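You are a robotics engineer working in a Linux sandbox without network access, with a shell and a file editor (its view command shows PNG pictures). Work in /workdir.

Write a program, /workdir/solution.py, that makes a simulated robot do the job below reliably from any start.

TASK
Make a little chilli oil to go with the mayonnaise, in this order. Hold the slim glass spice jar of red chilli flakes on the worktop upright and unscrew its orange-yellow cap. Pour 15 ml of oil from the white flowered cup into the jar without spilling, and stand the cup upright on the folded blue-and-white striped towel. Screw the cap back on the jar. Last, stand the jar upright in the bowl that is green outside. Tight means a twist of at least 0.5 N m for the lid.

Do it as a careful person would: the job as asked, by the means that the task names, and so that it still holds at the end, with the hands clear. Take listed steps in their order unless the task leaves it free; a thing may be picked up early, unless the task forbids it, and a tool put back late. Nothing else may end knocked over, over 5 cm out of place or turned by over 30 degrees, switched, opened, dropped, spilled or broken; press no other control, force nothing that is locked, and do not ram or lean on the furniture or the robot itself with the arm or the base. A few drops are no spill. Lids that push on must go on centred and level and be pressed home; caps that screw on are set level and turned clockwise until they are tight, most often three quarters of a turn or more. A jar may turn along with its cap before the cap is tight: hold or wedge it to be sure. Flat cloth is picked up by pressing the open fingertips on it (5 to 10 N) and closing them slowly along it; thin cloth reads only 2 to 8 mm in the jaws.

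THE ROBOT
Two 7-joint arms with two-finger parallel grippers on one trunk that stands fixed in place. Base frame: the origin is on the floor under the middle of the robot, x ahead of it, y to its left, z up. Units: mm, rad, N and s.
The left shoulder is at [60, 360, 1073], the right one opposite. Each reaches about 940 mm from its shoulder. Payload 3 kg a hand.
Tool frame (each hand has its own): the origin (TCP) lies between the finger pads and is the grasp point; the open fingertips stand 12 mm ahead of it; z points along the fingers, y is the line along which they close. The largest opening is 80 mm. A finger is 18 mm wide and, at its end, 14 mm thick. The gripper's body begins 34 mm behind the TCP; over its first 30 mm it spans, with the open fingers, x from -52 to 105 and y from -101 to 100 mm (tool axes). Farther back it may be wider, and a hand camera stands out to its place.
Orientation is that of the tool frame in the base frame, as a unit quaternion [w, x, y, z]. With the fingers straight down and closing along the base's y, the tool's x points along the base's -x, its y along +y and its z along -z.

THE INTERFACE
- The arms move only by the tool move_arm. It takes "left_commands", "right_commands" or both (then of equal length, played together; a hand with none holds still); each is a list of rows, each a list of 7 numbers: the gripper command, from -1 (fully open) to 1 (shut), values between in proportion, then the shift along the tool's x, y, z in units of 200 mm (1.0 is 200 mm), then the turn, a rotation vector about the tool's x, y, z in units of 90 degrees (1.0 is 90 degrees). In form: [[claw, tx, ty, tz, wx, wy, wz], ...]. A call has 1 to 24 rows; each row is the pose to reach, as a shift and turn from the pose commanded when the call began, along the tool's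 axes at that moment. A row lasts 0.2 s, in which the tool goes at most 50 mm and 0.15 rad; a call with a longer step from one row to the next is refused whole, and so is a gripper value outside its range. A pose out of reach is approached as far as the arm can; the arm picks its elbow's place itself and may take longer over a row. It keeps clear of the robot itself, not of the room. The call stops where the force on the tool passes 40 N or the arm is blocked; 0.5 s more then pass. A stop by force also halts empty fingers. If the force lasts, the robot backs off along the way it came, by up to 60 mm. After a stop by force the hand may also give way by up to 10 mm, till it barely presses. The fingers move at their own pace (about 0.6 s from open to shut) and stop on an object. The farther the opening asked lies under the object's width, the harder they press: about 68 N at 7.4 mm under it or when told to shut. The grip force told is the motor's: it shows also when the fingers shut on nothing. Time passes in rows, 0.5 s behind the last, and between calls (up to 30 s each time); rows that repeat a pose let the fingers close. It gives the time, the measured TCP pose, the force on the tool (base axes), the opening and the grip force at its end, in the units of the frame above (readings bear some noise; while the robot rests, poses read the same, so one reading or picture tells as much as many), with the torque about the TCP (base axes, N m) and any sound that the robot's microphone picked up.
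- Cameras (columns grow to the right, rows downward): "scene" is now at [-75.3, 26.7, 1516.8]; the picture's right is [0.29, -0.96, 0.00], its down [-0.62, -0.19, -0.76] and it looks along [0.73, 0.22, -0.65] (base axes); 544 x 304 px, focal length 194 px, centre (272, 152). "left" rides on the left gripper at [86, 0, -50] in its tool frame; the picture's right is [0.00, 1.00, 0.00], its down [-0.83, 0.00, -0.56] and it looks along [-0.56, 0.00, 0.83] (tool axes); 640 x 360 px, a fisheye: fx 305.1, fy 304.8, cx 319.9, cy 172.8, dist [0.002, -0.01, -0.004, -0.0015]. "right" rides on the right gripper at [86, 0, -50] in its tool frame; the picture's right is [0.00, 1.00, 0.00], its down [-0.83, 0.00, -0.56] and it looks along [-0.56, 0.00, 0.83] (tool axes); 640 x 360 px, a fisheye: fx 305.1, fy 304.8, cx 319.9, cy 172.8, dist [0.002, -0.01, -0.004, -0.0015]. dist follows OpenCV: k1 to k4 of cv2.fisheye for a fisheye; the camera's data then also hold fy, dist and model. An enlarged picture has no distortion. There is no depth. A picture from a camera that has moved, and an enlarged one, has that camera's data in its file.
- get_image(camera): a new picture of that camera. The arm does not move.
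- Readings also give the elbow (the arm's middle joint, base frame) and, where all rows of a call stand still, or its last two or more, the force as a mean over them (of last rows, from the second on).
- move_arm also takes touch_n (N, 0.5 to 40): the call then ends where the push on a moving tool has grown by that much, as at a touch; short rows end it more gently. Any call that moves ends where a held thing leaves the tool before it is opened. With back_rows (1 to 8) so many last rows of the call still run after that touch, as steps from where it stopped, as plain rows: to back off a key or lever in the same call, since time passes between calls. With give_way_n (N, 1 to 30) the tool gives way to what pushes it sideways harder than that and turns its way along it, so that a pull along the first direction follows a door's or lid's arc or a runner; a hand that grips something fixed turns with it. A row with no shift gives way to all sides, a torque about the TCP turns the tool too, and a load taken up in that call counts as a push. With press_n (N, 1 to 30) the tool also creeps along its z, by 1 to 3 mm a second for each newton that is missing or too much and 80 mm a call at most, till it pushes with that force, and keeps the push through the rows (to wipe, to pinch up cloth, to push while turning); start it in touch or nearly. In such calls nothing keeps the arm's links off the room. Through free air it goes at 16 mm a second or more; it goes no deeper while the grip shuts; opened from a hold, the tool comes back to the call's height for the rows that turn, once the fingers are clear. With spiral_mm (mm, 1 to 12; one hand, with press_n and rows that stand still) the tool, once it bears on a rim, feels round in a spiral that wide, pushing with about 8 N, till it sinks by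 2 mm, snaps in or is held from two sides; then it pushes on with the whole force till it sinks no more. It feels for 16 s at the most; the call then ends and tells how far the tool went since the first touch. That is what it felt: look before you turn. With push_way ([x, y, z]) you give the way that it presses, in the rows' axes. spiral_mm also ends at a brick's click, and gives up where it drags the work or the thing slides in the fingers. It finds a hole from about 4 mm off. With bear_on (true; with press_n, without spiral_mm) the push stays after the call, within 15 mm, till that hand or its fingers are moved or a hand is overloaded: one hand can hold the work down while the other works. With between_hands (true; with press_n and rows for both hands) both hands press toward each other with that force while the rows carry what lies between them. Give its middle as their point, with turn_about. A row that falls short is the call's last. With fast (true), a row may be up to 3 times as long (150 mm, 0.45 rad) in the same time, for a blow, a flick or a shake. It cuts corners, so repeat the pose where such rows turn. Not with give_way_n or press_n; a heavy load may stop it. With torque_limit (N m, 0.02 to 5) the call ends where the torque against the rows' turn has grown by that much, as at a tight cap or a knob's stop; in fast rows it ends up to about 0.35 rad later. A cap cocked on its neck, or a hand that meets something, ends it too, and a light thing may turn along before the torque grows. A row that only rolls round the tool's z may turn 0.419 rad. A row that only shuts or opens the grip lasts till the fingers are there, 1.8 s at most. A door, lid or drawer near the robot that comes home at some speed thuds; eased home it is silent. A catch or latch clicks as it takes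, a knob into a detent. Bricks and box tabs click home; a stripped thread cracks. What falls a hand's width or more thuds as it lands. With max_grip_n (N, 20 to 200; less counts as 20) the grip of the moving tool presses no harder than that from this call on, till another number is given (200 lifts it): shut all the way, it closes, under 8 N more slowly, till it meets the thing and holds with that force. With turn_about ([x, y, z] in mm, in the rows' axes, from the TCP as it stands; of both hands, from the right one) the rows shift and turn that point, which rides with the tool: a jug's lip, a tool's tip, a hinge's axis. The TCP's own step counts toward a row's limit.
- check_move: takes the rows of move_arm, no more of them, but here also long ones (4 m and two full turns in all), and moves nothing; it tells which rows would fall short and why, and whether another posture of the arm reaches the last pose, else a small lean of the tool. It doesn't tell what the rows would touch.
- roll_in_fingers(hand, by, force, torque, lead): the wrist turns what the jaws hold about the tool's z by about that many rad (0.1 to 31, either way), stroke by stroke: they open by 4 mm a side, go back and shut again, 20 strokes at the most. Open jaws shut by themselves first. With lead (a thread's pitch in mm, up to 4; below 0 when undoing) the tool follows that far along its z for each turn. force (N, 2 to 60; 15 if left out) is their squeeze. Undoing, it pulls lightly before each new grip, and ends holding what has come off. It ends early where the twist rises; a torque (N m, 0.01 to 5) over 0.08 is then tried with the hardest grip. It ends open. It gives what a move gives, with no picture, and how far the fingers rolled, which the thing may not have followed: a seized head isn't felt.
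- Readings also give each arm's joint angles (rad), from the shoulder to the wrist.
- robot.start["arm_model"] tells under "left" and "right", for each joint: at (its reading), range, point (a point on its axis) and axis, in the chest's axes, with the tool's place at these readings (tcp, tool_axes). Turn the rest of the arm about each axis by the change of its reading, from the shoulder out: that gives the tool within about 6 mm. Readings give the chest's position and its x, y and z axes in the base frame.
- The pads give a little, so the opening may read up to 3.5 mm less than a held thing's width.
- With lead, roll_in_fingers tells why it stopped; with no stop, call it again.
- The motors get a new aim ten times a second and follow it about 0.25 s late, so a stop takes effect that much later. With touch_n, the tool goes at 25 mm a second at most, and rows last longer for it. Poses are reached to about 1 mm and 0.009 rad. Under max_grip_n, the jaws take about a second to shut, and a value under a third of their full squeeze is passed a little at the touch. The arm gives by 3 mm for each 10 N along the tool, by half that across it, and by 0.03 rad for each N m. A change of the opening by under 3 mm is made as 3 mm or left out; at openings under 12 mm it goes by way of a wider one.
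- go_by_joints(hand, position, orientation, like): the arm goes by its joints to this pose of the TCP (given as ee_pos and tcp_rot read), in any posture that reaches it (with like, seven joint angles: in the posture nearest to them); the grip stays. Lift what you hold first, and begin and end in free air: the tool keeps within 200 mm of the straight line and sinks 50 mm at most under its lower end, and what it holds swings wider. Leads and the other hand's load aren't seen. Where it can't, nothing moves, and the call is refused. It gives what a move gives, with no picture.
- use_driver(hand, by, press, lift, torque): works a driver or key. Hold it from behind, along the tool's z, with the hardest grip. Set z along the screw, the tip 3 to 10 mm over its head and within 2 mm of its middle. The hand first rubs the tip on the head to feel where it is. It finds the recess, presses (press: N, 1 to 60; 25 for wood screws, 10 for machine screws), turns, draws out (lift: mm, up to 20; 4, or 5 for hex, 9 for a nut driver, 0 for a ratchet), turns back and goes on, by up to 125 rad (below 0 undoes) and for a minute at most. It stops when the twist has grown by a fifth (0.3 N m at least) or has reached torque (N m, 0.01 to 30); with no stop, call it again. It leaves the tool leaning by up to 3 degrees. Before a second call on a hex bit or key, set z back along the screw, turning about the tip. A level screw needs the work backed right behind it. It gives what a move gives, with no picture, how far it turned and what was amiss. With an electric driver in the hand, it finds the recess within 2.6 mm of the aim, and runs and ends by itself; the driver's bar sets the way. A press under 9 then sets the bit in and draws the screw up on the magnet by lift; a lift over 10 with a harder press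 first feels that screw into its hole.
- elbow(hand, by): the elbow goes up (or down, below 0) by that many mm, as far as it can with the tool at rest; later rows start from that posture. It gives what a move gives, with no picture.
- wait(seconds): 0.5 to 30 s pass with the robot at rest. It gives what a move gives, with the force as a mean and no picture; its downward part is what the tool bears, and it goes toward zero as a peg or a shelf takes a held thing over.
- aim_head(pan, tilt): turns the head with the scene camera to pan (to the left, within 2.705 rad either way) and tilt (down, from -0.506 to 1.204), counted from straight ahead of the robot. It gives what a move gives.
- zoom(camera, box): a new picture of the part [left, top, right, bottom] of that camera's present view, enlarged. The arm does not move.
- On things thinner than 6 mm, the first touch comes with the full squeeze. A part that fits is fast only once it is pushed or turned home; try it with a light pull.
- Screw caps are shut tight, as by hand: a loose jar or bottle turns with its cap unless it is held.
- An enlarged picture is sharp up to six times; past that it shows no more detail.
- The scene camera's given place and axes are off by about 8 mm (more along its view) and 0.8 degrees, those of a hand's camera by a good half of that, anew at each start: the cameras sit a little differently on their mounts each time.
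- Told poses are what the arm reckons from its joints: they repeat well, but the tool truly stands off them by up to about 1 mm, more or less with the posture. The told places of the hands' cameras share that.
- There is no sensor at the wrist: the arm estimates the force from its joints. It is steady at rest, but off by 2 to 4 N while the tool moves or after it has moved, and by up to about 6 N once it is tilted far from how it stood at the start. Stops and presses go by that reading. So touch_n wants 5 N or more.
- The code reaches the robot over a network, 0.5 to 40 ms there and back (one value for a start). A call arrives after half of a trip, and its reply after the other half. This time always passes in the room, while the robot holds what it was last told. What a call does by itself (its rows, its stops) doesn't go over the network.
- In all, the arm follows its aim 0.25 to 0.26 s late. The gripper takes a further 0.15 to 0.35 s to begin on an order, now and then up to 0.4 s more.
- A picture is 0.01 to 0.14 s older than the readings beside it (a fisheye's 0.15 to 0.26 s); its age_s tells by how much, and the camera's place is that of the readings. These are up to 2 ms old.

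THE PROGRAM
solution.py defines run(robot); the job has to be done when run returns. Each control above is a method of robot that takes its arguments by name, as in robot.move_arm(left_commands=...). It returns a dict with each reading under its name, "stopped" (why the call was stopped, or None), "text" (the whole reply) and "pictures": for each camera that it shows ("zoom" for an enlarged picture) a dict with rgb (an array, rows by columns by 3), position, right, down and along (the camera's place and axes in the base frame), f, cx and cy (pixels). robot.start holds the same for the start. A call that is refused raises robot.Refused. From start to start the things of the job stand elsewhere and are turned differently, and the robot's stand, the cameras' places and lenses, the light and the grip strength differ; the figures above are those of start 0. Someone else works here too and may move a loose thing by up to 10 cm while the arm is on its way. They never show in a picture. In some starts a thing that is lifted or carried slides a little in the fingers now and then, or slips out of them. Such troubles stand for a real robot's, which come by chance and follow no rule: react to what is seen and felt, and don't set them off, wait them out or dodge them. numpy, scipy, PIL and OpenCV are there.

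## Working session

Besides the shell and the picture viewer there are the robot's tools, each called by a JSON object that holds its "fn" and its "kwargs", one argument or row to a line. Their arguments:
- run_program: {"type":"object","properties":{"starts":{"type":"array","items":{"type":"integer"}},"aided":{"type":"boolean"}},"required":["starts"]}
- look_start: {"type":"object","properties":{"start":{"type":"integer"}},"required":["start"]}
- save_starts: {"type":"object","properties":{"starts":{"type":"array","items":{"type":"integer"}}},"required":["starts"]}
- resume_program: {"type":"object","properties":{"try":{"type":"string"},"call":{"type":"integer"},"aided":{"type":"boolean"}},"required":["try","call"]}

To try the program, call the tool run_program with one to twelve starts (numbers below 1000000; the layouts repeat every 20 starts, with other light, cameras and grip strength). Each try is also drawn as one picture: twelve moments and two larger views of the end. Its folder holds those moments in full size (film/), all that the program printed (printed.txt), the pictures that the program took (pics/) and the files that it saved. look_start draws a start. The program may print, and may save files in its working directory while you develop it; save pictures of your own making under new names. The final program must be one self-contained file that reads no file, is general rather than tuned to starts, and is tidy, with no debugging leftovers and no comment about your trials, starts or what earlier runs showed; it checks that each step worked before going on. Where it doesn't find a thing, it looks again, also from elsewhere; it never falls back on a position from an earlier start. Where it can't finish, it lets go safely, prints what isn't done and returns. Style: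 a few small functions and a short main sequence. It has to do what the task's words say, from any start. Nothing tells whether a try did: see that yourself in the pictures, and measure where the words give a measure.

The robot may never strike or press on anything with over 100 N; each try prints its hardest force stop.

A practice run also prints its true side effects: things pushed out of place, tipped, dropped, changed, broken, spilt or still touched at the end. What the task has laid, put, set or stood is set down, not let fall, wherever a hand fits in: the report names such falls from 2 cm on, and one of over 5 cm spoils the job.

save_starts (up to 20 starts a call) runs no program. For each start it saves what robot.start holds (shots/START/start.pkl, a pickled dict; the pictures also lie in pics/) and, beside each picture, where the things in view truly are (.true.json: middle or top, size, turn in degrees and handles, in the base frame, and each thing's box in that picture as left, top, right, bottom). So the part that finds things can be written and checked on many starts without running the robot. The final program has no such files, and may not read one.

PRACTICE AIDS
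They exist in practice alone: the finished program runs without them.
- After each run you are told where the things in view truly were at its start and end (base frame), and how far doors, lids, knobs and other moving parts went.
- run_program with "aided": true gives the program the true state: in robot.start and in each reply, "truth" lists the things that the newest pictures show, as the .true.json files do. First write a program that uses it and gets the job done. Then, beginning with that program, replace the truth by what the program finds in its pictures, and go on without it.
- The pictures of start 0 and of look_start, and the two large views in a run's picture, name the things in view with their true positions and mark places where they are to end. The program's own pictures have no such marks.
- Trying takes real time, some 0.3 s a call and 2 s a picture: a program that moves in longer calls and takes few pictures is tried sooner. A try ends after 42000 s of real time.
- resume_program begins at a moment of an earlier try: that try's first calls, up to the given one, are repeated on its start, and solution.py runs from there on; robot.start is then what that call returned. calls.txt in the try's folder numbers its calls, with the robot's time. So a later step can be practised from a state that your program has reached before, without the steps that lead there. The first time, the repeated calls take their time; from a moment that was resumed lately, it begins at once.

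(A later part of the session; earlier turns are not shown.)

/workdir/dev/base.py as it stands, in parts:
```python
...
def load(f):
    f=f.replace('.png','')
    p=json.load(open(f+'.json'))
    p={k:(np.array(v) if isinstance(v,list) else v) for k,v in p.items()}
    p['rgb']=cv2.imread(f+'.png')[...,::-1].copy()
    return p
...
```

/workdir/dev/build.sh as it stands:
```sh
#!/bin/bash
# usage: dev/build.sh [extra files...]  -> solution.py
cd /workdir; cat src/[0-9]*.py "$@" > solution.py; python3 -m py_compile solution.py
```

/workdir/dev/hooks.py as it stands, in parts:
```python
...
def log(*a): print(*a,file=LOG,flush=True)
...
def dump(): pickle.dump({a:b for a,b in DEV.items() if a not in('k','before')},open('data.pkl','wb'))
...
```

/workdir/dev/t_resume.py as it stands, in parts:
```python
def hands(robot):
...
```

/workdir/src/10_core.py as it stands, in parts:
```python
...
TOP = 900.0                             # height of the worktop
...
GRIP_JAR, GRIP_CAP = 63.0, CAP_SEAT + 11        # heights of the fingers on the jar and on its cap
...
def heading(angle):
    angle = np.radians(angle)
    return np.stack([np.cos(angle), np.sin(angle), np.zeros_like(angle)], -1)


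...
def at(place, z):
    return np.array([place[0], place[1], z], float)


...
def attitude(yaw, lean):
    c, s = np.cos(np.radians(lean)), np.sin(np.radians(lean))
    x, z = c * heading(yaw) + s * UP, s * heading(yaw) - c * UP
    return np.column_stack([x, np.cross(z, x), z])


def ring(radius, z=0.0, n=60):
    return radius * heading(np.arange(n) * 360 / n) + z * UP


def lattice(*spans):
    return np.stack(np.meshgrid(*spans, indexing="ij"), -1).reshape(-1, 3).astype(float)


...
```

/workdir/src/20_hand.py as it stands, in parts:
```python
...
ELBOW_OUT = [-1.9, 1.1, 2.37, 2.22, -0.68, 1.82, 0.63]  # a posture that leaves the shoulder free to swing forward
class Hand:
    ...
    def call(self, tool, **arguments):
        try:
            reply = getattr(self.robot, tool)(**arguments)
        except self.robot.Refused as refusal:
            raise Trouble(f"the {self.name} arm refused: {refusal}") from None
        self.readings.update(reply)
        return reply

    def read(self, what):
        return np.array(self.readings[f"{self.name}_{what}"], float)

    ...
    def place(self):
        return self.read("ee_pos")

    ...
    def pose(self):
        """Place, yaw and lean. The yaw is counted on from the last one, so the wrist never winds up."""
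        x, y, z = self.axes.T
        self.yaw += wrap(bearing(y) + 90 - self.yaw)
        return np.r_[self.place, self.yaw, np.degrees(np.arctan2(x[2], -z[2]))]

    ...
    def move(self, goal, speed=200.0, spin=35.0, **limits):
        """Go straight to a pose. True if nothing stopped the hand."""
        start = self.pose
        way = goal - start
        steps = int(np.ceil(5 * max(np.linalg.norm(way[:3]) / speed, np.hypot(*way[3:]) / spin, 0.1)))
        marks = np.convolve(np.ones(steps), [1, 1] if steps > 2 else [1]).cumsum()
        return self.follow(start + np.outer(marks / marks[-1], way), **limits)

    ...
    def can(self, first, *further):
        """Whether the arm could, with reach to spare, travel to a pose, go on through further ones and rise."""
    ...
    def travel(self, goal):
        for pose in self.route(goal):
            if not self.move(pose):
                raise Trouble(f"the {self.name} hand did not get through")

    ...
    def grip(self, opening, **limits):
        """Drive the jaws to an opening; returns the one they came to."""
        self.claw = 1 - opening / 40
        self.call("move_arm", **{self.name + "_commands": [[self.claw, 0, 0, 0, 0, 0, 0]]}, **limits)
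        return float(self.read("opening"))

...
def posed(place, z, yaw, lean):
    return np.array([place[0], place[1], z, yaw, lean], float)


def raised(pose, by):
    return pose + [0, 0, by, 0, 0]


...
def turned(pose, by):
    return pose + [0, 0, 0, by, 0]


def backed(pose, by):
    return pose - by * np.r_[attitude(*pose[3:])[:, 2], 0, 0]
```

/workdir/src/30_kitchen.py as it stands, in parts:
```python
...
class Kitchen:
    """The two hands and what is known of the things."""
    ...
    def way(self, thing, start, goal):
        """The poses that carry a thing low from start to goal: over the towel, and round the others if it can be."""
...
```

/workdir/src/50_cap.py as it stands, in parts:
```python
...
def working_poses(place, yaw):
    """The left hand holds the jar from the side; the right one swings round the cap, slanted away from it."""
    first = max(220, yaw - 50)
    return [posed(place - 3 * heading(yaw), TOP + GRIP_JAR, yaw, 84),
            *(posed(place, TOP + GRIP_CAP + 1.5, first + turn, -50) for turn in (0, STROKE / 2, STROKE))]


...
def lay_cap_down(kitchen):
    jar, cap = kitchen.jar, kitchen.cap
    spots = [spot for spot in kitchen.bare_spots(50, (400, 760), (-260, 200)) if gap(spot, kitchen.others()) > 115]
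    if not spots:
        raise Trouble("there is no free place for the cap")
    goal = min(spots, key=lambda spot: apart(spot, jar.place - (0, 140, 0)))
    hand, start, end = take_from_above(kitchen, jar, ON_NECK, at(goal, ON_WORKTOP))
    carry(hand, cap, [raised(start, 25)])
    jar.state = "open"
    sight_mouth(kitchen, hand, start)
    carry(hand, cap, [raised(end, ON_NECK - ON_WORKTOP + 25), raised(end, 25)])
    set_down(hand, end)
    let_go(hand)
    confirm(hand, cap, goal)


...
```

View /tmp/m.png

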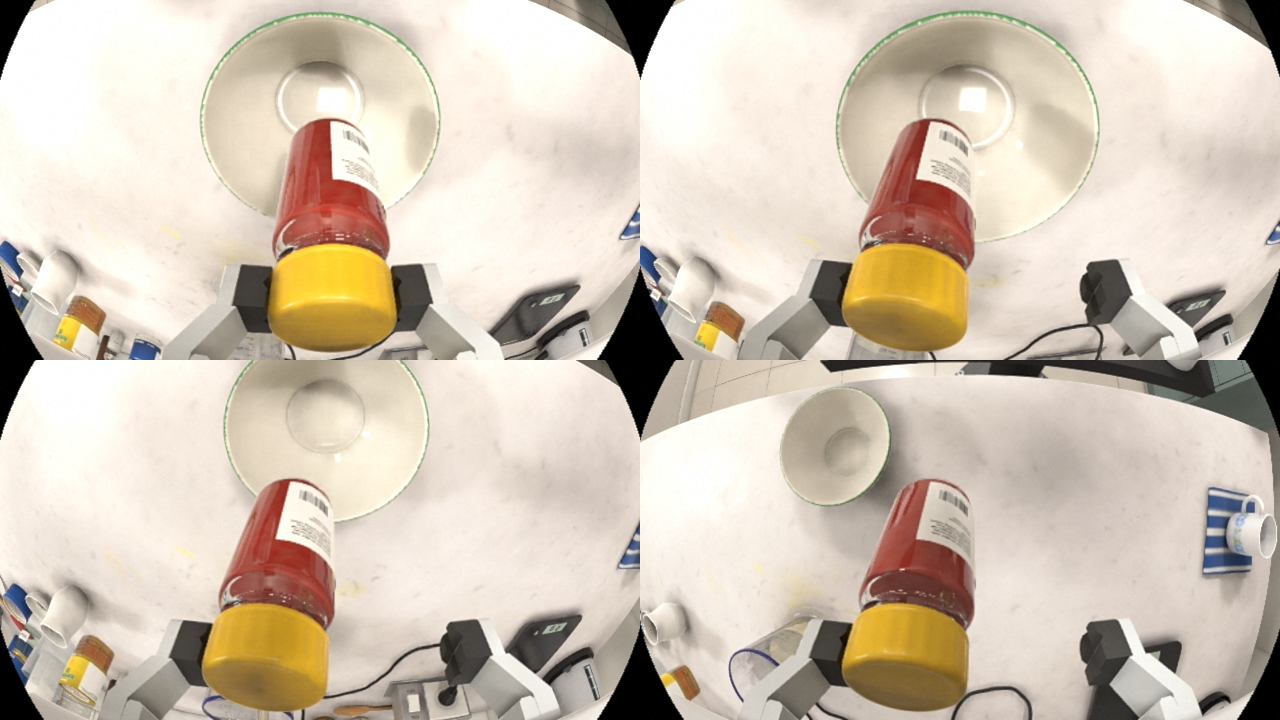

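```bash
cd /workdir && grep -c "leant on" runs/0[23]*/log.txt | grep -v ":0"; grep -h "leant on" runs/03[145]*/log.txt | sed 's/persist\///g; s/\/_sounds//; s/  */ /g; s/ op .* q / q /; s/STOP.*\[.the/[the/' | cut -c1-190
```

```text
runs/034_start161/log.txt:1
runs/035_start170/log.txt:7
runs/035_start173/log.txt:2
runs/035_start175/log.txt:1
runs/035_start176/log.txt:3
91.8 r unscrew/regrip [610.6 41.9 995.9 232.2 -50.2] q [ -2 29 28 114 -76 -13 47] [the right forearm leant on something, up to 25 N', 'stopped in row 10 (right hand): the arm was blocked; th
94.5 r unscrew/regrip [660. 182.3 999.1 220.3 -50.3] q [ 11 45 34 87 -82 12 61] ['the right forearm leant on something, up to 6 N']
106.7 r unscrew/regrip [660.3 182.1 999.1 220.1 -50.2] q [ 13 44 32 87 -79 11 60] ['the right forearm leant on something, up to 8 N']
140.8 r unscrew/regrip [ 659.5 182.7 1001.6 231.5 -51.2] q [ 7 48 39 88 -67 5 35] [the right forearm leant on something, up to 12 N', 'stopped in row 16 (right hand): the arm was blocked; th
233.3 r unscrew/regrip [666.2 181.3 998.9 229.3 -50.4] q [ 6 49 40 87 -71 8 39] [the right forearm leant on something, up to 12 N', 'stopped in row 17 (right hand): the arm was blocked; the 
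314.9 r unscrew/regrip [667.5 181.2 998.6 219.9 -50.1] q [ 12 46 33 85 -79 12 59] ['the right forearm leant on something, up to 7 N']
326.6 r unscrew/regrip [667.4 180.8 999. 219.8 -50.6] q [ 14 45 30 86 -79 11 60] ['the right forearm leant on something, up to 7 N']
586.2 l grip_jar_and_cap/take [666.9 182.4 963.3 260. 84. ] q [-54 65 66 103 29 62 63] {'touch_n': 12} ['the left wrist leant on something, up to 8 N']
58.9 r unscrew/turn_cap [666.5 193.8 997.9 229.8 -50.1] q [ -3 61 59 83 -88 21 41] [the right forearm leant on something, up to 17 N', 'stopped in row 5 (right hand): the arm was blocked (fo
59.8 r clear_hands/let_go/grip [666.5 193.8 997.9 229.8 -50.1] q [ -3 61 59 83 -88 21 41] ['the right forearm leant on something, up to 4 N']
398.4 l grip_jar_and_cap/take [605.9 79.3 967.5 250. 84.2] q [-44 59 63 107 37 62 57] [the left wrist leant on something, up to 22 N', 'stopped in row 4 (left hand): the arm was blocked (han
565.9 l sight/travel [527.2 93.8 969.4 299.8 83.8] q [-65 94 78 154 -3 -30 83] ['the left forearm leant on something, up to 12 N']
567.1 l shut_jar/grip_jar_and_cap/take/grip [527.3 94.1 969.5 299.9 83.7] q [-65 94 78 154 -3 -30 82] ['the left forearm leant on something, up to 5 N']
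568.1 l take/travel [529.9 94.7 970. 300.4 83.8] q [-65 94 78 154 -3 -30 82] [the left forearm leant on something, up to 30 N', 'stopped in row 3 (left hand): the arm was blocked (forearm on
```

```bash
cd /workdir; cat dev/kin.py; python3 - <<'E'
import pickle,glob
f=sorted(glob.glob('/workdir/shots/*/start.pkl'))[0]
S=pickle.load(open(f,'rb'))
for h in('left','right'):
    m=S['arm_model'][h]
    print(h); print(m if not isinstance(m,dict) else '\n'.join(f'{k}: {v}' for k,v in m.items()))
E
```

```text
import numpy as np, pickle
from dev.base import *
S0=pickle.load(open('/workdir/shots/0/start.pkl','rb'))
class Arm:
    def __init__(s,h,start=S0):
        m=start['arm_model'][h]; s.q0=np.array(m['at']); s.lim=np.array(m['range'])
        c=np.array(start['chest position'])
        s.P=np.array(m['point'])+c; s.A=np.array([unit(a) for a in m['axis']]); s.t=np.array(m['tcp'])+c
        s.R=np.array(m['tool_axes']).T
    def fk(s,q):
        R=np.eye(3); t=np.zeros(3); P=[];A=[]
        for i in range(7):
            P.append(R@s.P[i]+t); A.append(R@s.A[i])
            Ri=rot(s.A[i]*(q[i]-s.q0[i])); t=R@(s.P[i]-Ri@s.P[i])+t; R=R@Ri
        return R@s.t+t,R@s.R,np.array(P),np.array(A)
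    def ik(s,p,R,q,n=60,w=0.3,ref=None):
        q=np.array(q,float); mid=s.lim.mean(1); half=(s.lim[:,1]-s.lim[:,0])/2
        for k in range(n):
            t,T,P,A=s.fk(q)
            e=np.r_[(p-t)/300,rotvec(R@T.T)]
            J=np.r_[np.cross(A,t-P).T/300,A.T]
            Jp=J.T@np.linalg.inv(J@J.T+1e-3*np.eye(6))
            g=-((q-mid)/half)**5*w if ref is None else (np.array(ref)-q)*w
            dq=Jp@e+(np.eye(7)-Jp@J)@g*(k<n-6)
            q=np.clip(q+dq*min(1,0.4/np.abs(dq).max().clip(1e-9)),s.lim[:,0],s.lim[:,1])
        t,T,P,A=s.fk(q)
        return q,np.linalg.norm(p-t)+300*np.linalg.norm(rotvec(R@T.T))
    def margin(s,q): return np.minimum(q-s.lim[:,0],s.lim[:,1]-q).min()
def tool(az,pitch,cam_up):
    az,pitch=np.radians([az,pitch]); h=np.array([np.cos(az),np.sin(az),0]); Z=np.array([0,0,1.])
    z=h*np.cos(pitch)-Z*np.sin(pitch); x=(h*np.sin(pitch)+Z*np.cos(pitch))*(1 if cam_up else -1)
    return np.column_stack([x,np.cross(z,x),z])
left
at: [0.0555, -0.52465, 0.08046, 2.01027, 0.04014, 1.65527, 0.12846]
range: [[-2.86234, 2.86234], [-1.72788, 1.72788], [-2.86234, 2.86234], [0.10472, 3.03687], [-2.86234, 2.86234], [-0.57596, 3.12414], [-3.64774, 2.07694]]
point: [[60.0, 360.0, 0.0], [60.0, 360.0, 0.0], [-98.0, 368.8, 273.5], [-27.3, 358.2, 314.7], [344.9, 306.8, 428.9], [344.9, 306.8, 428.9], [432.1, 295.5, 321.9]]
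axis: [[0.0, 0.0, -1.0], [0.0554, 0.9985, 0.0], [0.5001, -0.0278, -0.8655], [0.1247, 0.9914, 0.0402], [-0.9883, 0.1277, -0.0836], [0.1281, 0.9918, 0.0002], [0.0007, -0.0003, 1.0]]
slides: [False, False, False, False, False, False, False]
tcp: [432.0, 295.6, 221.9]
tool_axes: [[-1.0, 0.0, 0.0007], [0.0, 1.0, 0.0003], [-0.0007, 0.0003, -1.0]]
right
at: [0.45134, 0.01152, 0.0829, 1.41843, -0.00122, 1.71095, 0.53459]
range: [[-2.86234, 2.86234], [-1.72788, 1.72788], [-2.86234, 2.86234], [0.10472, 3.03687], [-2.86234, 2.86234], [-0.57596, 3.12414], [-3.64774, 2.07694]]
point: [[60.0, -360.0, 0.0], [60.0, -360.0, 0.0], [63.3, -358.4, 316.0], [134.3, -316.4, 315.0], [451.6, -128.8, 450.7], [451.6, -128.8, 450.7], [527.4, -84.0, 343.7]]
axis: [[0.0, 0.0, 1.0], [-0.4362, 0.8999, 0.0], [0.0104, 0.005, 0.9999], [-0.5092, 0.8607, 0.001], [0.8522, 0.504, 0.1405], [-0.5091, 0.8607, -0.0002], [0.0007, 0.0002, -1.0]]
slides: [False, False, False, False, False, False, False]
tcp: [527.5, -84.0, 243.7]
tool_axes: [[-1.0, 0.0006, -0.0007], [0.0006, 1.0, 0.0002], [0.0007, 0.0002, -1.0]]
```

```bash
cd /workdir && cat > dev/posture.py <<'E'
import re,glob,sys,numpy as np
sys.path.insert(0,'/workdir')
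from dev.kin import Arm
np.set_printoptions(precision=0,suppress=True,linewidth=200)
ARM={'l':Arm('left'),'r':Arm('right')}
def rows(run):
    for l in open(f'/workdir/runs/{run}/log.txt'):
        m=re.match(r'([\d.]+) ([lr]) (\S+) \[(.*?)\].* q \[(.*?)\]',l)
        if m: yield float(m[1]),m[2],m[3],np.array(m[4].split(),float),np.array(m[5].split(),float),'leant' in l,l
def wrist(h,q):
    t,R,P,A=ARM[h].fk(np.radians(q)); return P[4],A[5],P[3],A[4]
E
cat > /tmp/p.py <<'E'
exec(open('dev/posture.py').read())
for f in sorted(glob.glob('runs/03[145]*')):
    run=f.split('/')[1]; R=list(rows(run)); out=run[4:]+run[:3]
    for h in 'lr':
        best=[]
        for t,hh,tag,p,q,le,l in R:
            if hh!=h: continue
            W,a,E,f5=wrist(h,q); s=1 if h=='r' else -1
            best.append((min(W[2]+100*a[2],W[2]-100*a[2]),W[2],100*a[2],p,q,le))
        b=min(best,key=lambda b:b[0]); out+=f' | {h} W{b[1]:.0f} a{b[2]:+.0f} at {b[3]} q{b[4][[1,4,5]]}'
    print(re.sub(r'\.|(?<=[ \[]) +','',out))
print()
for run in('034_start161','035_start170','035_start173','035_start175','035_start176'):
    for t,h,tag,p,q,le,l in rows(run):
        if le and 'grip/' not in tag: W,a,E,f5=wrist(h,q); print(run[-3:],h,t,p,'W',W,'a',100*a,'E',E,re.search('the \w+ (\w+) leant.*?N',l)[0][9:])
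E
python3 /tmp/p.py 2>&1 | grep -v Warn
```

```text
  if le and 'grip/' not in tag: W,a,E,f5=wrist(h,q); print(run[-3:],h,t,p,'W',W,'a',100*a,'E',E,re.search('the \w+ (\w+) leant.*?N',l)[0][9:])
Traceback (most recent call last):
  File "/tmp/p.py", line 10, in <module>
    b=min(best,key=lambda b:b[0]); out+=f' | {h} W{b[1]:.0f} a{b[2]:+.0f} at {b[3]} q{b[4][[1,4,5]]}'
ValueError: min() iterable argument is empty
```

```bash
cd /workdir && sed -i "s/runs\/03\[145\]\*/runs\/03[45]*/; s/re.search('the/re.search(r'the/" /tmp/p.py && python3 /tmp/p.py 2>&1; grep -c "q \[" runs/031_start100/log.txt; grep -l "leant" runs/0[0-3]*/*.txt | tr '\n' ' '
```

```text
start160034 | l W1043 a-76 at [601 78 967 270 84] q[63 48 34] | r W1084 a+58 at [600 37 999 280 -50] q[79 -45 43]
start161034 | l W1023 a-86 at [612 45 962 260 84] q[69 32 42] | r W1080 a+56 at [612 38 998 278 -50] q[82 -49 43]
start163034 | l W1040 a-76 at [558 103 962 270 84] q[66 44 31] | r W1087 a+60 at [558 98 998 285 -50] q[75 -40 39]
start165034 | l W1030 a-84 at [562 102 963 270 84] q[73 32 27] | r W1081 a+57 at [562 99 998 270 -50] q[56 -24 16]
start166034 | l W1035 a-79 at [560 44 962 250 84] q[56 43 56] | r W1086 a+59 at [558 39 1000 286 -50] q[83 -48 47]
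start168034 | l W1032 a-82 at [560 44 962 270 84] q[76 35 20] | r W1084 a+59 at [562 40 998 281 -50] q[75 -42 38]
start169034 | l W1026 a-89 at [672 150 969 270 84] q[71 28 43] | r W1092 a-66 at [673 89 997 220 -50] q[58 -105 26]
start178034 | l W1022 a-90 at [600 -22 966 270 84] q[82 25 17] | r W1094 a+68 at [600 -61 999 286 -50] q[83 -41 54]
start162035 | l W1058 a-52 at [558 -7 963 310 84] q[-29 164 63] | r W1078 a+57 at [560 -10 997 277 -51] q[76 -45 36]
start164035 | l W1076 a-99 at [567 13 1065 299 84] q[81 5 -33] | r W1427 a+32 at [540 -190 1220 180 30] q[31 -12 118]
start167035 | l W1002 a-95 at [661 -77 963 250 84] q[81 17 53] | r W1083 a+60 at [660 -81 997 270 -50] q[79 -44 43]
start170035 | l W1021 a-89 at [660 182 963 270 84] q[71 27 45] | r W1076 a-53 at [665 179 997 221 -50] q[41 -55 2]
start171035 | l W1031 a-84 at [540 43 963 270 84] q[78 32 17] | r W1086 a+59 at [539 39 1002 286 -50] q[80 -46 44]
start172035 | l W1034 a-82 at [559 45 963 270 84] q[75 36 20] | r W1086 a+61 at [558 41 998 286 -50] q[81 -45 45]
start173035 | l W1022 a-90 at [664 232 966 270 84] q[70 25 51] | r W1062 a-45 at [663 191 997 221 -51] q[41 -38 -3]
start174035 | l W1026 a-87 at [660 -40 963 270 84] q[76 34 25] | r W1080 a+57 at [659 -43 998 270 -50] q[80 -47 42]
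start175035 | l W1032 a-83 at [600 42 964 270 84] q[74 36 25] | r W1076 a+55 at [592 38 997 277 -50] q[80 -49 40]
start176035 | l W985 a-99 at [557 41 963 300 84] q[94 -9 -32] | r W1084 a+60 at [559 41 999 283 -50] q[77 -43 40]
start177035 | l W997 a-99 at [510 94 969 300 84] q[93 -6 -31] | r W1085 a+57 at [543 42 999 283 -50] q[76 -44 39]
start179035 | l W1028 a-86 at [600 163 963 270 84] q[69 30 38] | r W1082 a+61 at [600 164 999 286 -50] q[83 -45 48]

170 l 586.2 [667. 182. 963. 260.  84.] W [ 624.  398. 1029.] a [-43.  18. -88.] E [ 298.  559. 1176.] wrist leant on something, up to 8 N
173 r 58.9 [666. 194. 998. 230. -50.] W [ 582.    2. 1084.] a [-84.  17. -51.] E [ 360. -305. 1189.]  forearm leant on something, up to 17 N
175 l 398.4 [606.  79. 968. 250.  84.] W [ 607.  302. 1034.] a [-48.  26. -84.] E [ 320.  509. 1204.] wrist leant on something, up to 22 N
176 l 565.9 [527.  94. 969. 300.  84.] W [ 349.  228. 1005.] a [-17.   3. -99.] E [ 266.  611. 1034.] forearm leant on something, up to 12 N
176 l 568.1 [530.  95. 970. 300.  84.] W [ 349.  228. 1005.] a [-17.   3. -99.] E [ 266.  611. 1034.] forearm leant on something, up to 30 N
0
runs/034_start161/log.txt runs/035_start170/log.txt runs/035_start173/log.txt runs/035_start175/log.txt runs/035_start176/log.txt 
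```

```bash
cd /workdir && grep -A12 "^565.9" runs/035_start176/log.txt | head -8 | cut -c1-420; echo; sed -n "/===== stand_cup/,/===== shut_jar/p" runs/035_start176/log.txt | grep -v "park/\|survey/" | sed 's/persist\///g; s/\/_sounds//; s/take_from_above/tfa/; s/  */ /g; s/Mz [-0-9.]* //; s/array//g' | cut -c1-200 | head -50; ls runs/035_start176/film
```

```text
565.9 l sight/travel/_sounds [527.2  93.8 969.4 299.8  83.8] op 80.0 F [ 3.2 -0.7  1.5] Mz -0.73 q [-65  94  78 154  -3 -30  83]   ['the left forearm leant on something, up to 12 N']
  view 51 {'cap': array([558.,  40., 998.]), 'cap_rot': (-178.0, 0), 'jar': array([558.,  40., 950.]), 'jar_rot': (144.0, 0), 'cup': array([577.6, 280. , 959. ])}
  spot jar 1 [558.8  38.7 998. ] loose err 1.5 -0.1
567.1 l shut_jar/grip_jar_and_cap/take/grip/_sounds [527.3  94.1 969.5 299.9  83.7] op 53.1 F [ 3.2 -0.7  1.6] Mz -0.74 q [-65  94  78 154  -3 -30  82]   ['the left forearm leant on something, up to 5 N']
568.1 l take/travel/_sounds [529.9  94.7 970.  300.4  83.8] op 53.1 F [ 3.3 -0.8  1. ] Mz -0.76 q [-65  94  78 154  -3 -30  82]  STOP stopped in row 3 (left hand): the arm was blocked (forearm on something outside); the commanded pose is now the measured one ['the left forearm leant on something, up to 30 N', 'stopped in row 3 (left hand): the arm was blocked (forearm on something outside); the commanded pose is now 
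569.2 l persist/clear_hands/let_go/grip/_sounds [530.   94.8 969.9 300.2  83.8] op 66.9 F [ 3.3 -0.8  1. ] Mz -0.76 q [-65  94  78 154  -3 -30  82]   
571.1 l clear_hands/let_go/_sounds [498.7 146.7 976.3 300.5  83.7] op 66.9 F [ 3.1 -0.4 -0.5] Mz -0.82 q [-78  90  76 162  -7 -25  86]   
572.2 l persist/clear_hands/let_go/grip/_sounds [498.7 146.7 976.3 300.4  83.8] op 80.0 F [ 3.1 -0.4 -0.6] Mz -0.83 q [-78  90  76 162  -7 -25  86]   

===== stand_cup_on_towel
315.0 l stand_cup_on_towel/carry [ 504.1 -55.6 1097.3 59.9 43.6] op 73.9 F [-2.8 -1.9 -3.2] q [ 4 43 74 88 -70 114 -43] 
320.3 l stand_cup_on_towel/carry [ 556.9 212. 1098.1 59.9 44.2] op 73.9 F [-0.8 -3.9 -3.2] q [-59 39 105 123 -76 99 -54] 
322.8 l stand_cup_on_towel/carry [ 574.1 298.3 1098.2 59.9 43.6] op 73.9 F [-1. -2.7 -2.6] q [-73 45 110 128 -82 97 -60] 
 view 32 {'cap': ([560., -99., 909.]), 'cap_rot': (170.0, 0), 'jar': ([559., 39., 950.]), 'jar_rot': (144.0, 0), 'cup': ([ 574.5, 296.2, 1069. ])}
324.0 l clear_hands [ 574.3 297.6 1097.6 60. 44.2] op 73.9 F [-0.6 -2.8 -2.1] q [-73 45 109 128 -82 97 -60] 
329.3 l clear_hands [ 521.3 30.2 1098.6 60. 43.9] op 73.9 F [-0.7 -1.8 -3.5] q [-17 36 83 103 -68 107 -46] 
331.8 l clear_hands [ 504. -56.6 1097.3 59.9 43.6] op 73.9 F [-1.3 -2.7 -2.4] q [ 4 42 73 87 -70 114 -44] 
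334.7 l clear_hands [503.5 -55.9 997.9 59.9 43.6] op 73.9 F [-1.2 -3.9 -2.1] q [ 5 48 69 94 -72 107 -37] 
336.4 l clear_hands [522.1 -27.5 997.6 60. 43.9] op 73.9 F [-2.2 -3.4 -3.8] q [ -1 46 70 98 -73 105 -38] 
338.1 l clear_hands [505.1 -58.4 996.9 59.9 43.4] op 73.9 F [-1.8 -2.6 -3.6] q [ 5 48 69 94 -72 107 -37] 
341.1 l clear_hands [ 504.4 -58.7 1097.4 60.4 43.7] op 73.9 F [-0.9 -3.4 -3.9] q [ 5 43 73 86 -69 115 -44] 
346.2 l clear_hands [ 729.5 -115.9 1097.5 33.9 43.6] op 73.9 F [-0.5 -3.5 -3.6] q [ 27 64 56 37 -92 92 -91] 
349.1 l clear_hands [ 730.5 -115.2 998. 33.8 43.4] op 73.9 F [ 0.8 -2.2 -3. ] q [ 20 67 57 50 -94 88 -82] 
350.8 l clear_hands/set_down [ 730.7 -115.6 978.2 33.8 44.1] op 73.9 F [-0.2 -2.4 -2.6] q [ 20 68 56 51 -95 87 -80] {'touch_n': 10} 
353.2 l clear_hands/set_down [ 730.3 -116. 973. 34. 43.8] op 73.9 F [-0.1 -2.2 -2.1] q [ 20 68 55 52 -94 86 -79] {'touch_n': 6} STOP stopped in row 10 (left hand): the force on the tool changed by as 
354.2 l clear_hands/let_go/grip [ 730.3 -115.9 973.2 33.9 43.8] op 80.0 F [ 0. -2.3 0. ] q [ 20 68 55 52 -94 86 -79] 
356.1 l clear_hands/let_go [ 695.9 -139.1 1016.1 33.9 43.8] op 80.0 F [-0.4 -2. -0.2] q [ 22 63 56 53 -92 90 -79] 
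356.8 l clear_hands/let_go/grip [ 695.8 -139.1 1016. 33.9 43.8] op 80.0 F [-0.3 -2. -0.3] q [ 22 63 56 53 -92 90 -79] 
 view 33 {'cap': ([560., -99., 909.]), 'cap_rot': (170.0, 0), 'jar': ([559., 39., 950.]), 'jar_rot': (144.0, 0), 'cup': ([ 729.1, -117.9, 943. ])}
 view 34 {'cap': ([560., -99., 909.]), 'cap_rot': (170.0, 0), 'jar': ([559., 39., 950.]), 'jar_rot': (144.0, 0), 'cup': ([ 729.1, -117.9, 943. ])}
 view 35 {'cap': ([560., -99., 909.]), 'cap_rot': (170.0, 0), 'jar': ([559., 39., 950.]), 'jar_rot': (144.0, 0), 'cup': ([ 729.1, -117.9, 943. ])}
 view 36 {'cap': ([560., -99., 909.]), 'cap_rot': (170.0, 0), 'jar': ([559., 39., 950.]), 'jar_rot': (144.0, 0), 'cup': ([ 729.1, -117.9, 943. ])}
 spot jar 4 NOT loose 
 spot jar 4 [ 555.5 40.6 1000. ] open err 3.5 1.5
 spot cap 4 [ 560.7 -101.2 909. ] err -0.7 -2.2
 spot towel 4 [575.3 297.2 917. ] err 3.7 0.2
 spot cup 4 [ 729. -120. 985.] 234.0 err 0.2 -2.1
 spot bowl 4 [ 640.3 -500.5 968. ] err -1.3 -5.5
389.9 l sight/travel [ 696.7 -142.9 1092.8 34.4 44.1] op 80.0 F [-0.5 -2.8 -0.3] q [ 30 61 51 41 -87 93 -87] 
390.6 l sight/travel [ 694.9 -143.1 1090.3 33.9 43.7] op 80.0 F [-0.1 -3.1 -0.3] q [ 29 60 51 42 -86 93 -87] 
391.9 l sight/travel [ 694.7 -143.5 1015.4 34. 44.1] op 80.0 F [-1.6 -2.5 -0.3] q [ 24 63 53 52 -90 89 -79] 
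 view 37 {'cap': ([560., -99., 909.]), 'cap_rot': (170.0, 0), 'jar': ([559., 39., 950.]), 'jar_rot': (144.0, 0), 'cup': ([ 729.1, -117.9, 943. ])}
 spot cup 1 [ 730.1 -117.7 985. ] 234.0 err 0.9 0.4
393.3 l stand_cup_on_towel/take_cup/take/grip [ 694.7 -143.4 1015.7 33.9 44.2] op 80.0 F [-1.6 -2.5 -0.4] q [ 24 63 53 52 -90 89 -79] 
394.4 l take/travel [ 695.6 -141. 1016.4 33.9 44.2] op 80.0 F [-1.4 -2.6 -0.7] q [ 23 63 53 53 -89 89 -79] 
395.7 l take_cup/take [ 709.6 -131.7 997.7 33.9 44. ] op 80.0 F [-0.8 -2.9 -0.5] q [ 23 64 52 51 -90 88 -80] 
398.0 l take_cup/take [ 729.9 -117.8 973.3 33.9 44. ] op 80.0 F [ 0.1 -2.7 -0.7] q [ 22 66 51 51 -90 84 -80] {'touch_n': 12} 
399.6 l stand_cup_on_towel/take_cup/take/grip [ 729.9 -117.4 973.6 34.1 44.1] op 73.9 F [-0.9 -2.3 -0.8] q [ 22 66 50 51 -90 84 -79] 
401.3 l stand_cup_on_towel/carry [ 730.4 -117.6 998.6 33.9 44.1] op 73.9 F [ 0. -2.8 -3.1] q [ 23 65 50 49 -89 85 -81] 
402.6 l stand_cup_on_towel/carry [ 730.3 -117. 1015.4 34. 43.6] op 73.9 F [-0.3 -3.2 -2.4] q [ 23 64 51 48 -88 87 -83] 
407.1 l stand_cup_on_towel/carry [ 659.9 79.9 1015.6 33.9 44. ] op 64.0 F [-0.6 -3.5 -1.6] q [-22 34 65 108 -83 71 -68] STOP stopped in row 21 (left hand): the held thing left the tool; the commanded 
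408.6 l stand_cup_on_towel/carry [ 660. 79.8 1015.6 33.9 44. ] op 0.0 F [-0.6 -3.6 -1.8] q [-22 34 65 108 -83 71 -68] {'seconds': 1} 
409.8 l clear_hands/let_go/grip [ 660. 79.8 1015.6 33.9 44. ] op 14.1 F [-0.8 -3.4 -1.8] q [-22 34 65 108 -83 71 -68] 
411.7 l clear_hands/let_go [ 625.5 56.2 1058.4 33.9 44. ] op 14.1 F [-0.4 -3.1 -0.4] q [-23 28 70 110 -76 73 -69] 
413.0 l clear_hands/let_go/grip [ 625.6 56.2 1058.4 33.9 44. ] op 79.7 F [-0.5 -3. -0.5] q [-23 28 70 110 -76 73 -69] 
 view 38 {'cap': ([560., -99., 909.]), 'cap_rot': (170.0, 0), 'jar': ([559., 39., 950.]), 'jar_rot': (144.0, 0), 'cup': ([666.5, 88.2, 943. ])}
 view 39 {'cap': ([560., -99., 909.]), 'cap_rot': (170.0, 0), 'jar': ([559., 39., 950.]), 'jar_rot': (144.0, 0), 'cup': ([666.5, 88.2, 943. ])}
 view 40 {'cap': ([560., -99., 909.]), 'cap_rot': (170.0, 0), 'jar': ([559., 39., 950.]), 'jar_rot': (144.0, 0), 'cup': ([666.5, 88.2, 943. ])}
 view 41 {'cap': ([560., -99., 909.]), 'cap_rot': (170.0, 0), 'jar': ([559., 39., 950.]), 'jar_rot': (144.0, 0), 'cup': ([666.5, 88.2, 943. ])}
00_0s.png
01_43s.png
02_68s.png
03_107s.png
04_133s.png
05_190s.png
06_241s.png
07_341s.png
08_421s.png
09_580s.png
10_682s.png
11_789s.png
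```

View /workdir/runs/035_start176/film.png

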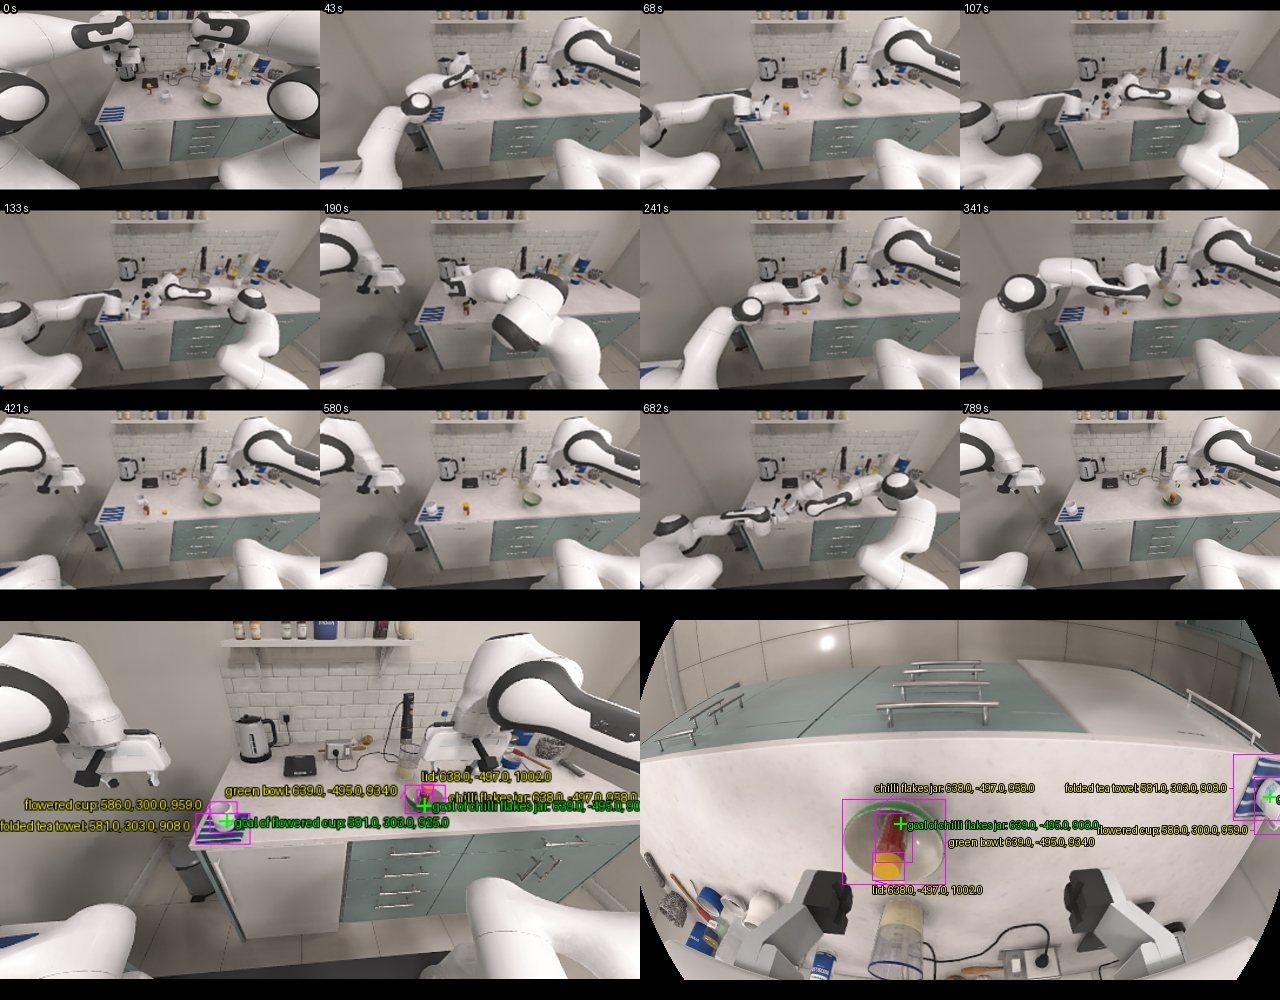

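```bash
cd /workdir && cat > dev/t_post.py <<'E'

import pickle
def run(robot):
    k=Kitchen(robot); out=[]
    START={h:list(robot.start[h+'_joint angles']) for h in('left','right')}
    UPP=[0,-0.5,0,2.0,0,1.65,0]
    def rec(h,tag): out.append((h.name,tag,h.pose,np.degrees(h.read('joint angles'))))
    def reset(h,like):
        h.travel(raised(h.pose,max(0,1220-h.place[2])))
        try: h.travel(np.array([420,400*h.side,1220,180,0]))
        except Trouble: pass
        h.call('go_by_joints',hand=h.name,position=[420,400*h.side,1220],orientation=[0,0,1,0],like=like); h.yaw=180.
    for name,like,up in(('old',UPP,0),('oldup',UPP,1),('outup',ELBOW_OUT,1)):
        for place,yaw in(((560,40,0),270),((660,180,0),255),((600,-40,0),300),((540,100,0),310)):
            h=k.left; reset(h,like); hold=working_poses(np.array(place,float),yaw)[0]; hold=raised(hold,60)
            try:
                b=backed(hold,60); h.travel(raised(b,1150-b[2]))
                if up: h.call('elbow',hand='left',by=400); rec(h,name+' top')
                h.travel(b); h.move(hold); rec(h,name); h.move(b)
            except Trouble as e: rec(h,name+' FAIL')
    reset(k.left,UPP)
    for name,like,up,lean in(('old50',UPP,0,-50),('old40',UPP,0,-40),('up40',UPP,1,-40)):
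        for place in((560,40),(660,180)):
            h=k.right; reset(h,like); p=posed(place,1040,220,lean)
            try:
                h.travel(posed(at(place,0)+70*heading(253),1130,253,-25))
                if up: h.call('elbow',hand='right',by=400); rec(h,name+' top')
                h.travel(backed(p,60)); h.move(p); rec(h,name)
                for i in range(3):
                    h.move(turned(p,66),spin=25)
                    if i==2: rec(h,name)
                    h.move(p,spin=25)
                rec(h,name)
            except Trouble as e: rec(h,name+' FAIL')
    pickle.dump(out,open('post.pkl','wb'))
E
bash dev/build.sh dev/t_post.py
```

```text
(no output)
```

{"fn": "run_program", "kwargs": {
  "starts": [164],
  "aided": true
}}

```text
start 164: the program crashed; ended at 304 s after 138 calls; force stops 0; side effects: none; picture: runs/036_start164/film.png
truly, at the start (base frame, mm): chilli flakes jar middle [883.0, 171.0, 950.0], turned 91.0 degrees; flowered cup middle [725.0, 52.0, 943.0], turned 62.0 degrees; folded tea towel middle [797.0, 431.0, 908.0], turned -45.0 degrees; dip bowl top [703.0, -300.0, 908.0], turned 97.0 degrees
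truly, at the end (base frame, mm): chilli flakes jar middle [883.0, 171.0, 950.0], turned 91.0 degrees; flowered cup middle [725.0, 52.0, 943.0], turned 62.0 degrees; folded tea towel middle [797.0, 431.0, 908.0], turned -45.0 degrees; lid middle [883.0, 171.0, 994.0], turned 91.0 degrees
truly, parts that move: top drawer slides from 0 (shut) to 475 (open) mm: 0 at the start, 0 to 0 on the way, 0 at the end
Traceback (most recent call last):
  File "solution.py", line 1184, in run
    h=k.right; reset(h,like); p=posed(place,1040,220,lean)
               ~~~~~^^^^^^^^
  File "solution.py", line 1169, in reset
    h.travel(raised(h.pose,max(0,1220-h.place[2])))
    ~~~~~~~~^^^^^^^^^^^^^^^^^^^^^^^^^^^^^^^^^^^^^^^
  File "solution.py", line 456, in travel
    raise Trouble(f"the {self.name} hand did not get through")
<run_path>.Trouble: the right hand did not get through
```

```bash
cd /workdir && cat > /tmp/p2.py <<'E'
exec(open('dev/posture.py').read())
import pickle
f=sorted(glob.glob('runs/*/post.pkl'))[-1]
for h,tag,p,q in pickle.load(open(f,'rb')):
    W,a,E,_=wrist(h[0],q); print(re.sub(r'\.|(?<=[ \[]) +','',f'{h[0]} {tag} {p} q{q} W-tcp{W-p[:3]} a{100*a[2]:+.0f} Ez{E[2]:.0f}'))
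E
python3 /tmp/p2.py
```

```text
Traceback (most recent call last):
  File "/tmp/p2.py", line 3, in <module>
    f=sorted(glob.glob('runs/*/post.pkl'))[-1]
      ~~~~~~~~~~~~~~~~~~~~~~~~~~~~~~~~~~~~^^^^
IndexError: list index out of range
```

```bash
cd /workdir && python3 - <<'E'
s=open('dev/t_post.py').read()
s=s.replace("        h.travel(raised(h.pose,max(0,1220-h.place[2])))\n","        h.move(raised(h.pose,max(0,1130-h.place[2])))\n")
s=s.replace("np.degrees(h.read('joint angles'))))","np.degrees(h.read('joint angles')))); pickle.dump(out,open('post.pkl','wb'))")
open('dev/t_post.py','w').write(s)
E
bash dev/build.sh dev/t_post.py
```

```text
(no output)
```

{"fn": "run_program", "kwargs": {
  "starts": [164],
  "aided": true
}}

```text
start 164: the program ran to its end; ended at 485 s after 191 calls; force stops 0; side effects: none; picture: runs/037_start164/film.png
truly, at the start (base frame, mm): chilli flakes jar middle [883.0, 171.0, 950.0], turned 91.0 degrees; flowered cup middle [725.0, 52.0, 943.0], turned 62.0 degrees; folded tea towel middle [797.0, 431.0, 908.0], turned -45.0 degrees; dip bowl top [703.0, -300.0, 908.0], turned 97.0 degrees
truly, at the end (base frame, mm): chilli flakes jar middle [883.0, 171.0, 950.0], turned 91.0 degrees; flowered cup middle [725.0, 52.0, 943.0], turned 62.0 degrees; folded tea towel middle [797.0, 431.0, 908.0], turned -45.0 degrees; lid middle [883.0, 171.0, 994.0], turned 91.0 degrees; kitchen scale tare button middle [984.0, 105.0, 919.0], slid to -0.0 (shut 0.0, open 2.0); kitchen scale middle [1070.0, 160.0, 909.0], turned -90.0 degrees
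truly, parts that move: top drawer slides from 0 (shut) to 475 (open) mm: 0 at the start, 0 to 0 on the way, 0 at the end; kitchen scale tare button slides from 0 (shut) to 2 (open) mm: -0 at the start, -0 to -0 on the way, -0 at the end
```

```bash
cd /workdir && python3 /tmp/p2.py
```

```text
l old [561 43 1023 270 84] q[-6 15 23 127 95 71 38] W-tcp[-55 198 90] a-62 Ez1359
l old [661 183 1023 255 84] q[-16 35 16 97 67 94 49] W-tcp[-12 210 80] a-75 Ez1287
l old [599 -38 1023 300 84] q[-2 18 34 123 139 44 18] W-tcp[-123 158 104] a-31 Ez1353
l old [538 102 1023 310 83] q[-16 -5 37 149 144 55 23] W-tcp[-152 129 104] a-38 Ez1393
l oldup top [561 103 1150 270 84] q[-13 -1 21 128 90 81 53] W-tcp[-71 200 74] a-80 Ez1390
l oldup [560 43 1023 270 84] q[-7 15 24 127 95 71 38] W-tcp[-56 198 91] a-62 Ez1359
l oldup top [677 242 1151 255 84] q[-21 29 15 89 68 104 61] W-tcp[-23 215 64] a-87 Ez1311
l oldup [661 184 1023 255 84] q[-16 35 16 97 67 94 49] W-tcp[-12 210 79] a-75 Ez1287
l oldup top [568 15 1148 300 84] q[-3 -6 31 131 129 43 42] W-tcp[-151 142 89] a-67 Ez1395
l oldup [598 -38 1022 300 84] q[-3 18 35 123 139 44 17] W-tcp[-122 158 104] a-30 Ez1352
l oldup top [500 148 1150 310 84] q[-7 -32 24 155 129 50 49] W-tcp[-179 111 79] a-75 Ez1382
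l oldup [538 101 1023 310 84] q[-8 -4 29 149 143 55 22] W-tcp[-151 131 103] a-37 Ez1393
l outup top [560 102 1149 270 84] q[-92 4 101 128 87 77 53] W-tcp[-70 200 74] a-80 Ez1389
l outup [559 43 1023 270 84] q[-106 -28 116 129 112 96 43] W-tcp[-60 199 85] a-68 Ez1336
l outup top [676 239 1150 255 84] q[-32 31 31 89 62 99 63] W-tcp[-24 215 61] a-88 Ez1307
l outup [660 183 1023 255 84] q[-27 37 30 98 61 88 51] W-tcp[-14 211 77] a-77 Ez1281
l outup top [568 14 1149 300 84] q[-52 63 94 141 0 -28 117] W-tcp[-173 143 -17] a-89 Ez1222
l outup FAIL [567 14 1060 299 84] q[-48 76 85 142 -5 -33 106] W-tcp[-176 140 -1] a-96 Ez1141
l outup top [500 148 1150 310 84] q[-138 30 160 151 129 32 32] W-tcp[-163 122 97] a-53 Ez1386
l outup [538 102 1023 310 84] q[-116 5 137 148 143 52 18] W-tcp[-147 134 106] a-31 Ez1393
r old50 [560 40 1040 220 -50] q[43 13 5 113 119 -8 -115] W-tcp[-155 -25 162] a+69 Ez1362
r old50 [560 40 1041 286 -50] q[2 16 29 112 53 54 -110] W-tcp[-43 -156 156] a+72 Ez1356
r old50 [560 40 1040 220 -50] q[36 14 11 112 124 -8 -122] W-tcp[-146 -27 168] a+65 Ez1361
r old50 [660 180 1040 220 -50] q[42 34 -1 96 -12 0 13] W-tcp[-151 -153 67] a-18 Ez1289
r old50 [660 180 1039 286 -50] q[-5 68 71 69 -17 52 -67] W-tcp[-28 -196 106] a+71 Ez1167
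r old50 [660 180 1040 220 -50] q[40 34 0 95 -18 1 18] W-tcp[-145 -157 70] a-24 Ez1289
r old40 [560 40 1040 220 -40] q[16 8 21 131 -14 2 9] W-tcp[-145 -138 103] a-11 Ez1375
r old40 [560 40 1040 286 -40] q[-33 36 73 113 5 42 -78] W-tcp[-43 -166 147] a+62 Ez1314
r old40 [560 40 1041 220 -40] q[18 8 20 131 -10 2 6] W-tcp[-148 -136 102] a-6 Ez1375
r old40 [660 180 1040 220 -40] q[34 34 9 90 -16 16 13] W-tcp[-139 -143 104] a-15 Ez1290
r old40 [660 180 1040 286 -40] q[5 57 54 64 -7 57 -68] W-tcp[-35 -174 138] a+59 Ez1202
r old40 [660 179 1041 220 -40] q[34 34 9 91 -16 17 13] W-tcp[-139 -143 104] a-15 Ez1290
r up40 top [538 -28 1128 253 -25] q[14 -5 17 122 25 47 -56] W-tcp[-108 -104 167] a+35 Ez1395
r up40 [560 40 1040 220 -40] q[15 8 22 131 -12 2 8] W-tcp[-146 -137 103] a-8 Ez1374
r up40 [560 39 1040 286 -40] q[-34 36 74 113 5 42 -77] W-tcp[-44 -165 146] a+62 Ez1313
r up40 [560 40 1040 220 -40] q[18 8 20 131 -10 2 6] W-tcp[-147 -136 103] a-7 Ez1375
r up40 top [640 114 1132 253 -25] q[31 24 7 84 15 53 -43] W-tcp[-101 -122 159] a+29 Ez1329
r up40 [660 181 1040 220 -40] q[47 34 -6 91 3 16 1] W-tcp[-153 -130 102] a-0 Ez1290
r up40 [660 180 1040 286 -40] q[13 51 37 64 11 58 -75] W-tcp[-41 -167 145] a+62 Ez1222
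r up40 [660 180 1040 220 -41] q[46 34 -4 91 2 15 1] W-tcp[-153 -131 101] a-2 Ez1291
```

```bash
cd /workdir
cat dev/t_resume.py; cat > /tmp/g.py <<'E'
exec(open('dev/ld.py').read())
from scipy.spatial import cKDTree
def box(x,y,z): return lattice(*[np.linspace(a,b,max(2,int((b-a)/4))) for a,b in(x,y,z)])
def cyl(r,z0,z1): return np.concatenate([ring(r,z) for z in np.arange(z0,z1,4)])
def hand(op):
    return np.r_[box((-19,19),(-101,101),(-95,-34)),box((-52,-20),(-18,18),(-85,-45)),box((66,105),(-16,16),(-70,-34)),box((20,70),(-16,16),(-85,-55)),cyl(50,-160,-90),
      *[box((-9,9),sorted((s*op/2,s*(op/2+14))),(-10,12)) for s in(1,-1)],*[box((-10,10),sorted((s*op/2,s*(op/2+26))),(-34,-10)) for s in(1,-1)]]
hold=working_poses(np.zeros(3),270)[0]; T=cKDTree(hold[:3]+hand(42)@attitude(*hold[3:]).T)
for lean in(-50,-45,-42,-40,-35):
    print(lean,[round(T.query(at((0,0),TOP+GRIP_CAP+1.5)+hand(53)@attitude(270+d,lean).T)[0].min(),1) for d in(-50,-35,-20,0,16,36)])
E
python3 /tmp/g.py | sed 's/np.float64//g'
cat > dev/t_cling.py <<'E'

def run(robot):
    k=hands(robot); h=k.right
    def show(tag):
        r=h.call('get_image',camera='right'); T={t['name']:t for t in r['truth']}
        print(tag,h.pose.round(1),h.read('opening'),T['chilli flakes jar']['centre'],T['chilli flakes jar'].get('tilt'),h.read('wrist_force'))
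    show('start'); p=h.pose
    h.grip(53); show('53'); h.grip(80); show('80')
    h.grip(0); show('shut'); h.grip(70); show('70')
    h.move(raised(p,-5),speed=6,touch_n=10); show('down')
    h.grip(80); show('80'); h.move(raised(p,12),speed=30); show('up12')
E
bash dev/build.sh dev/t_resume.py dev/t_cling.py
```

```text
def hands(robot):
    rd=dict(robot.start); rd['pictures']={n:robot.get_image(camera=n)['pictures'][n] for n in ('left','right')}
    class Rb:
        start=rd
        def __getattr__(s,n): return getattr(robot,n)
    k=Kitchen(Rb())
    for h in (k.left,k.right):
        o=h.read('opening'); h.claw=1.0 if h.read('grip_force')>10 else 1-o/40
        if o<79: h.brightest=0.0; h.lens=np.zeros(3)
    return k
-50 [(2.9), (6.3), (8.4), (11.0), (8.8), (5.8)]
-45 [(2.1), (6.4), (8.2), (11.0), (8.7), (6.2)]
-42 [(1.6), (6.1), (8.3), (10.8), (8.7), (5.8)]
-40 [(1.3), (5.9), (8.4), (10.8), (8.8), (5.6)]
-35 [(1.1), (3.5), (4.8), (10.0), (5.7), (3.6)]
```

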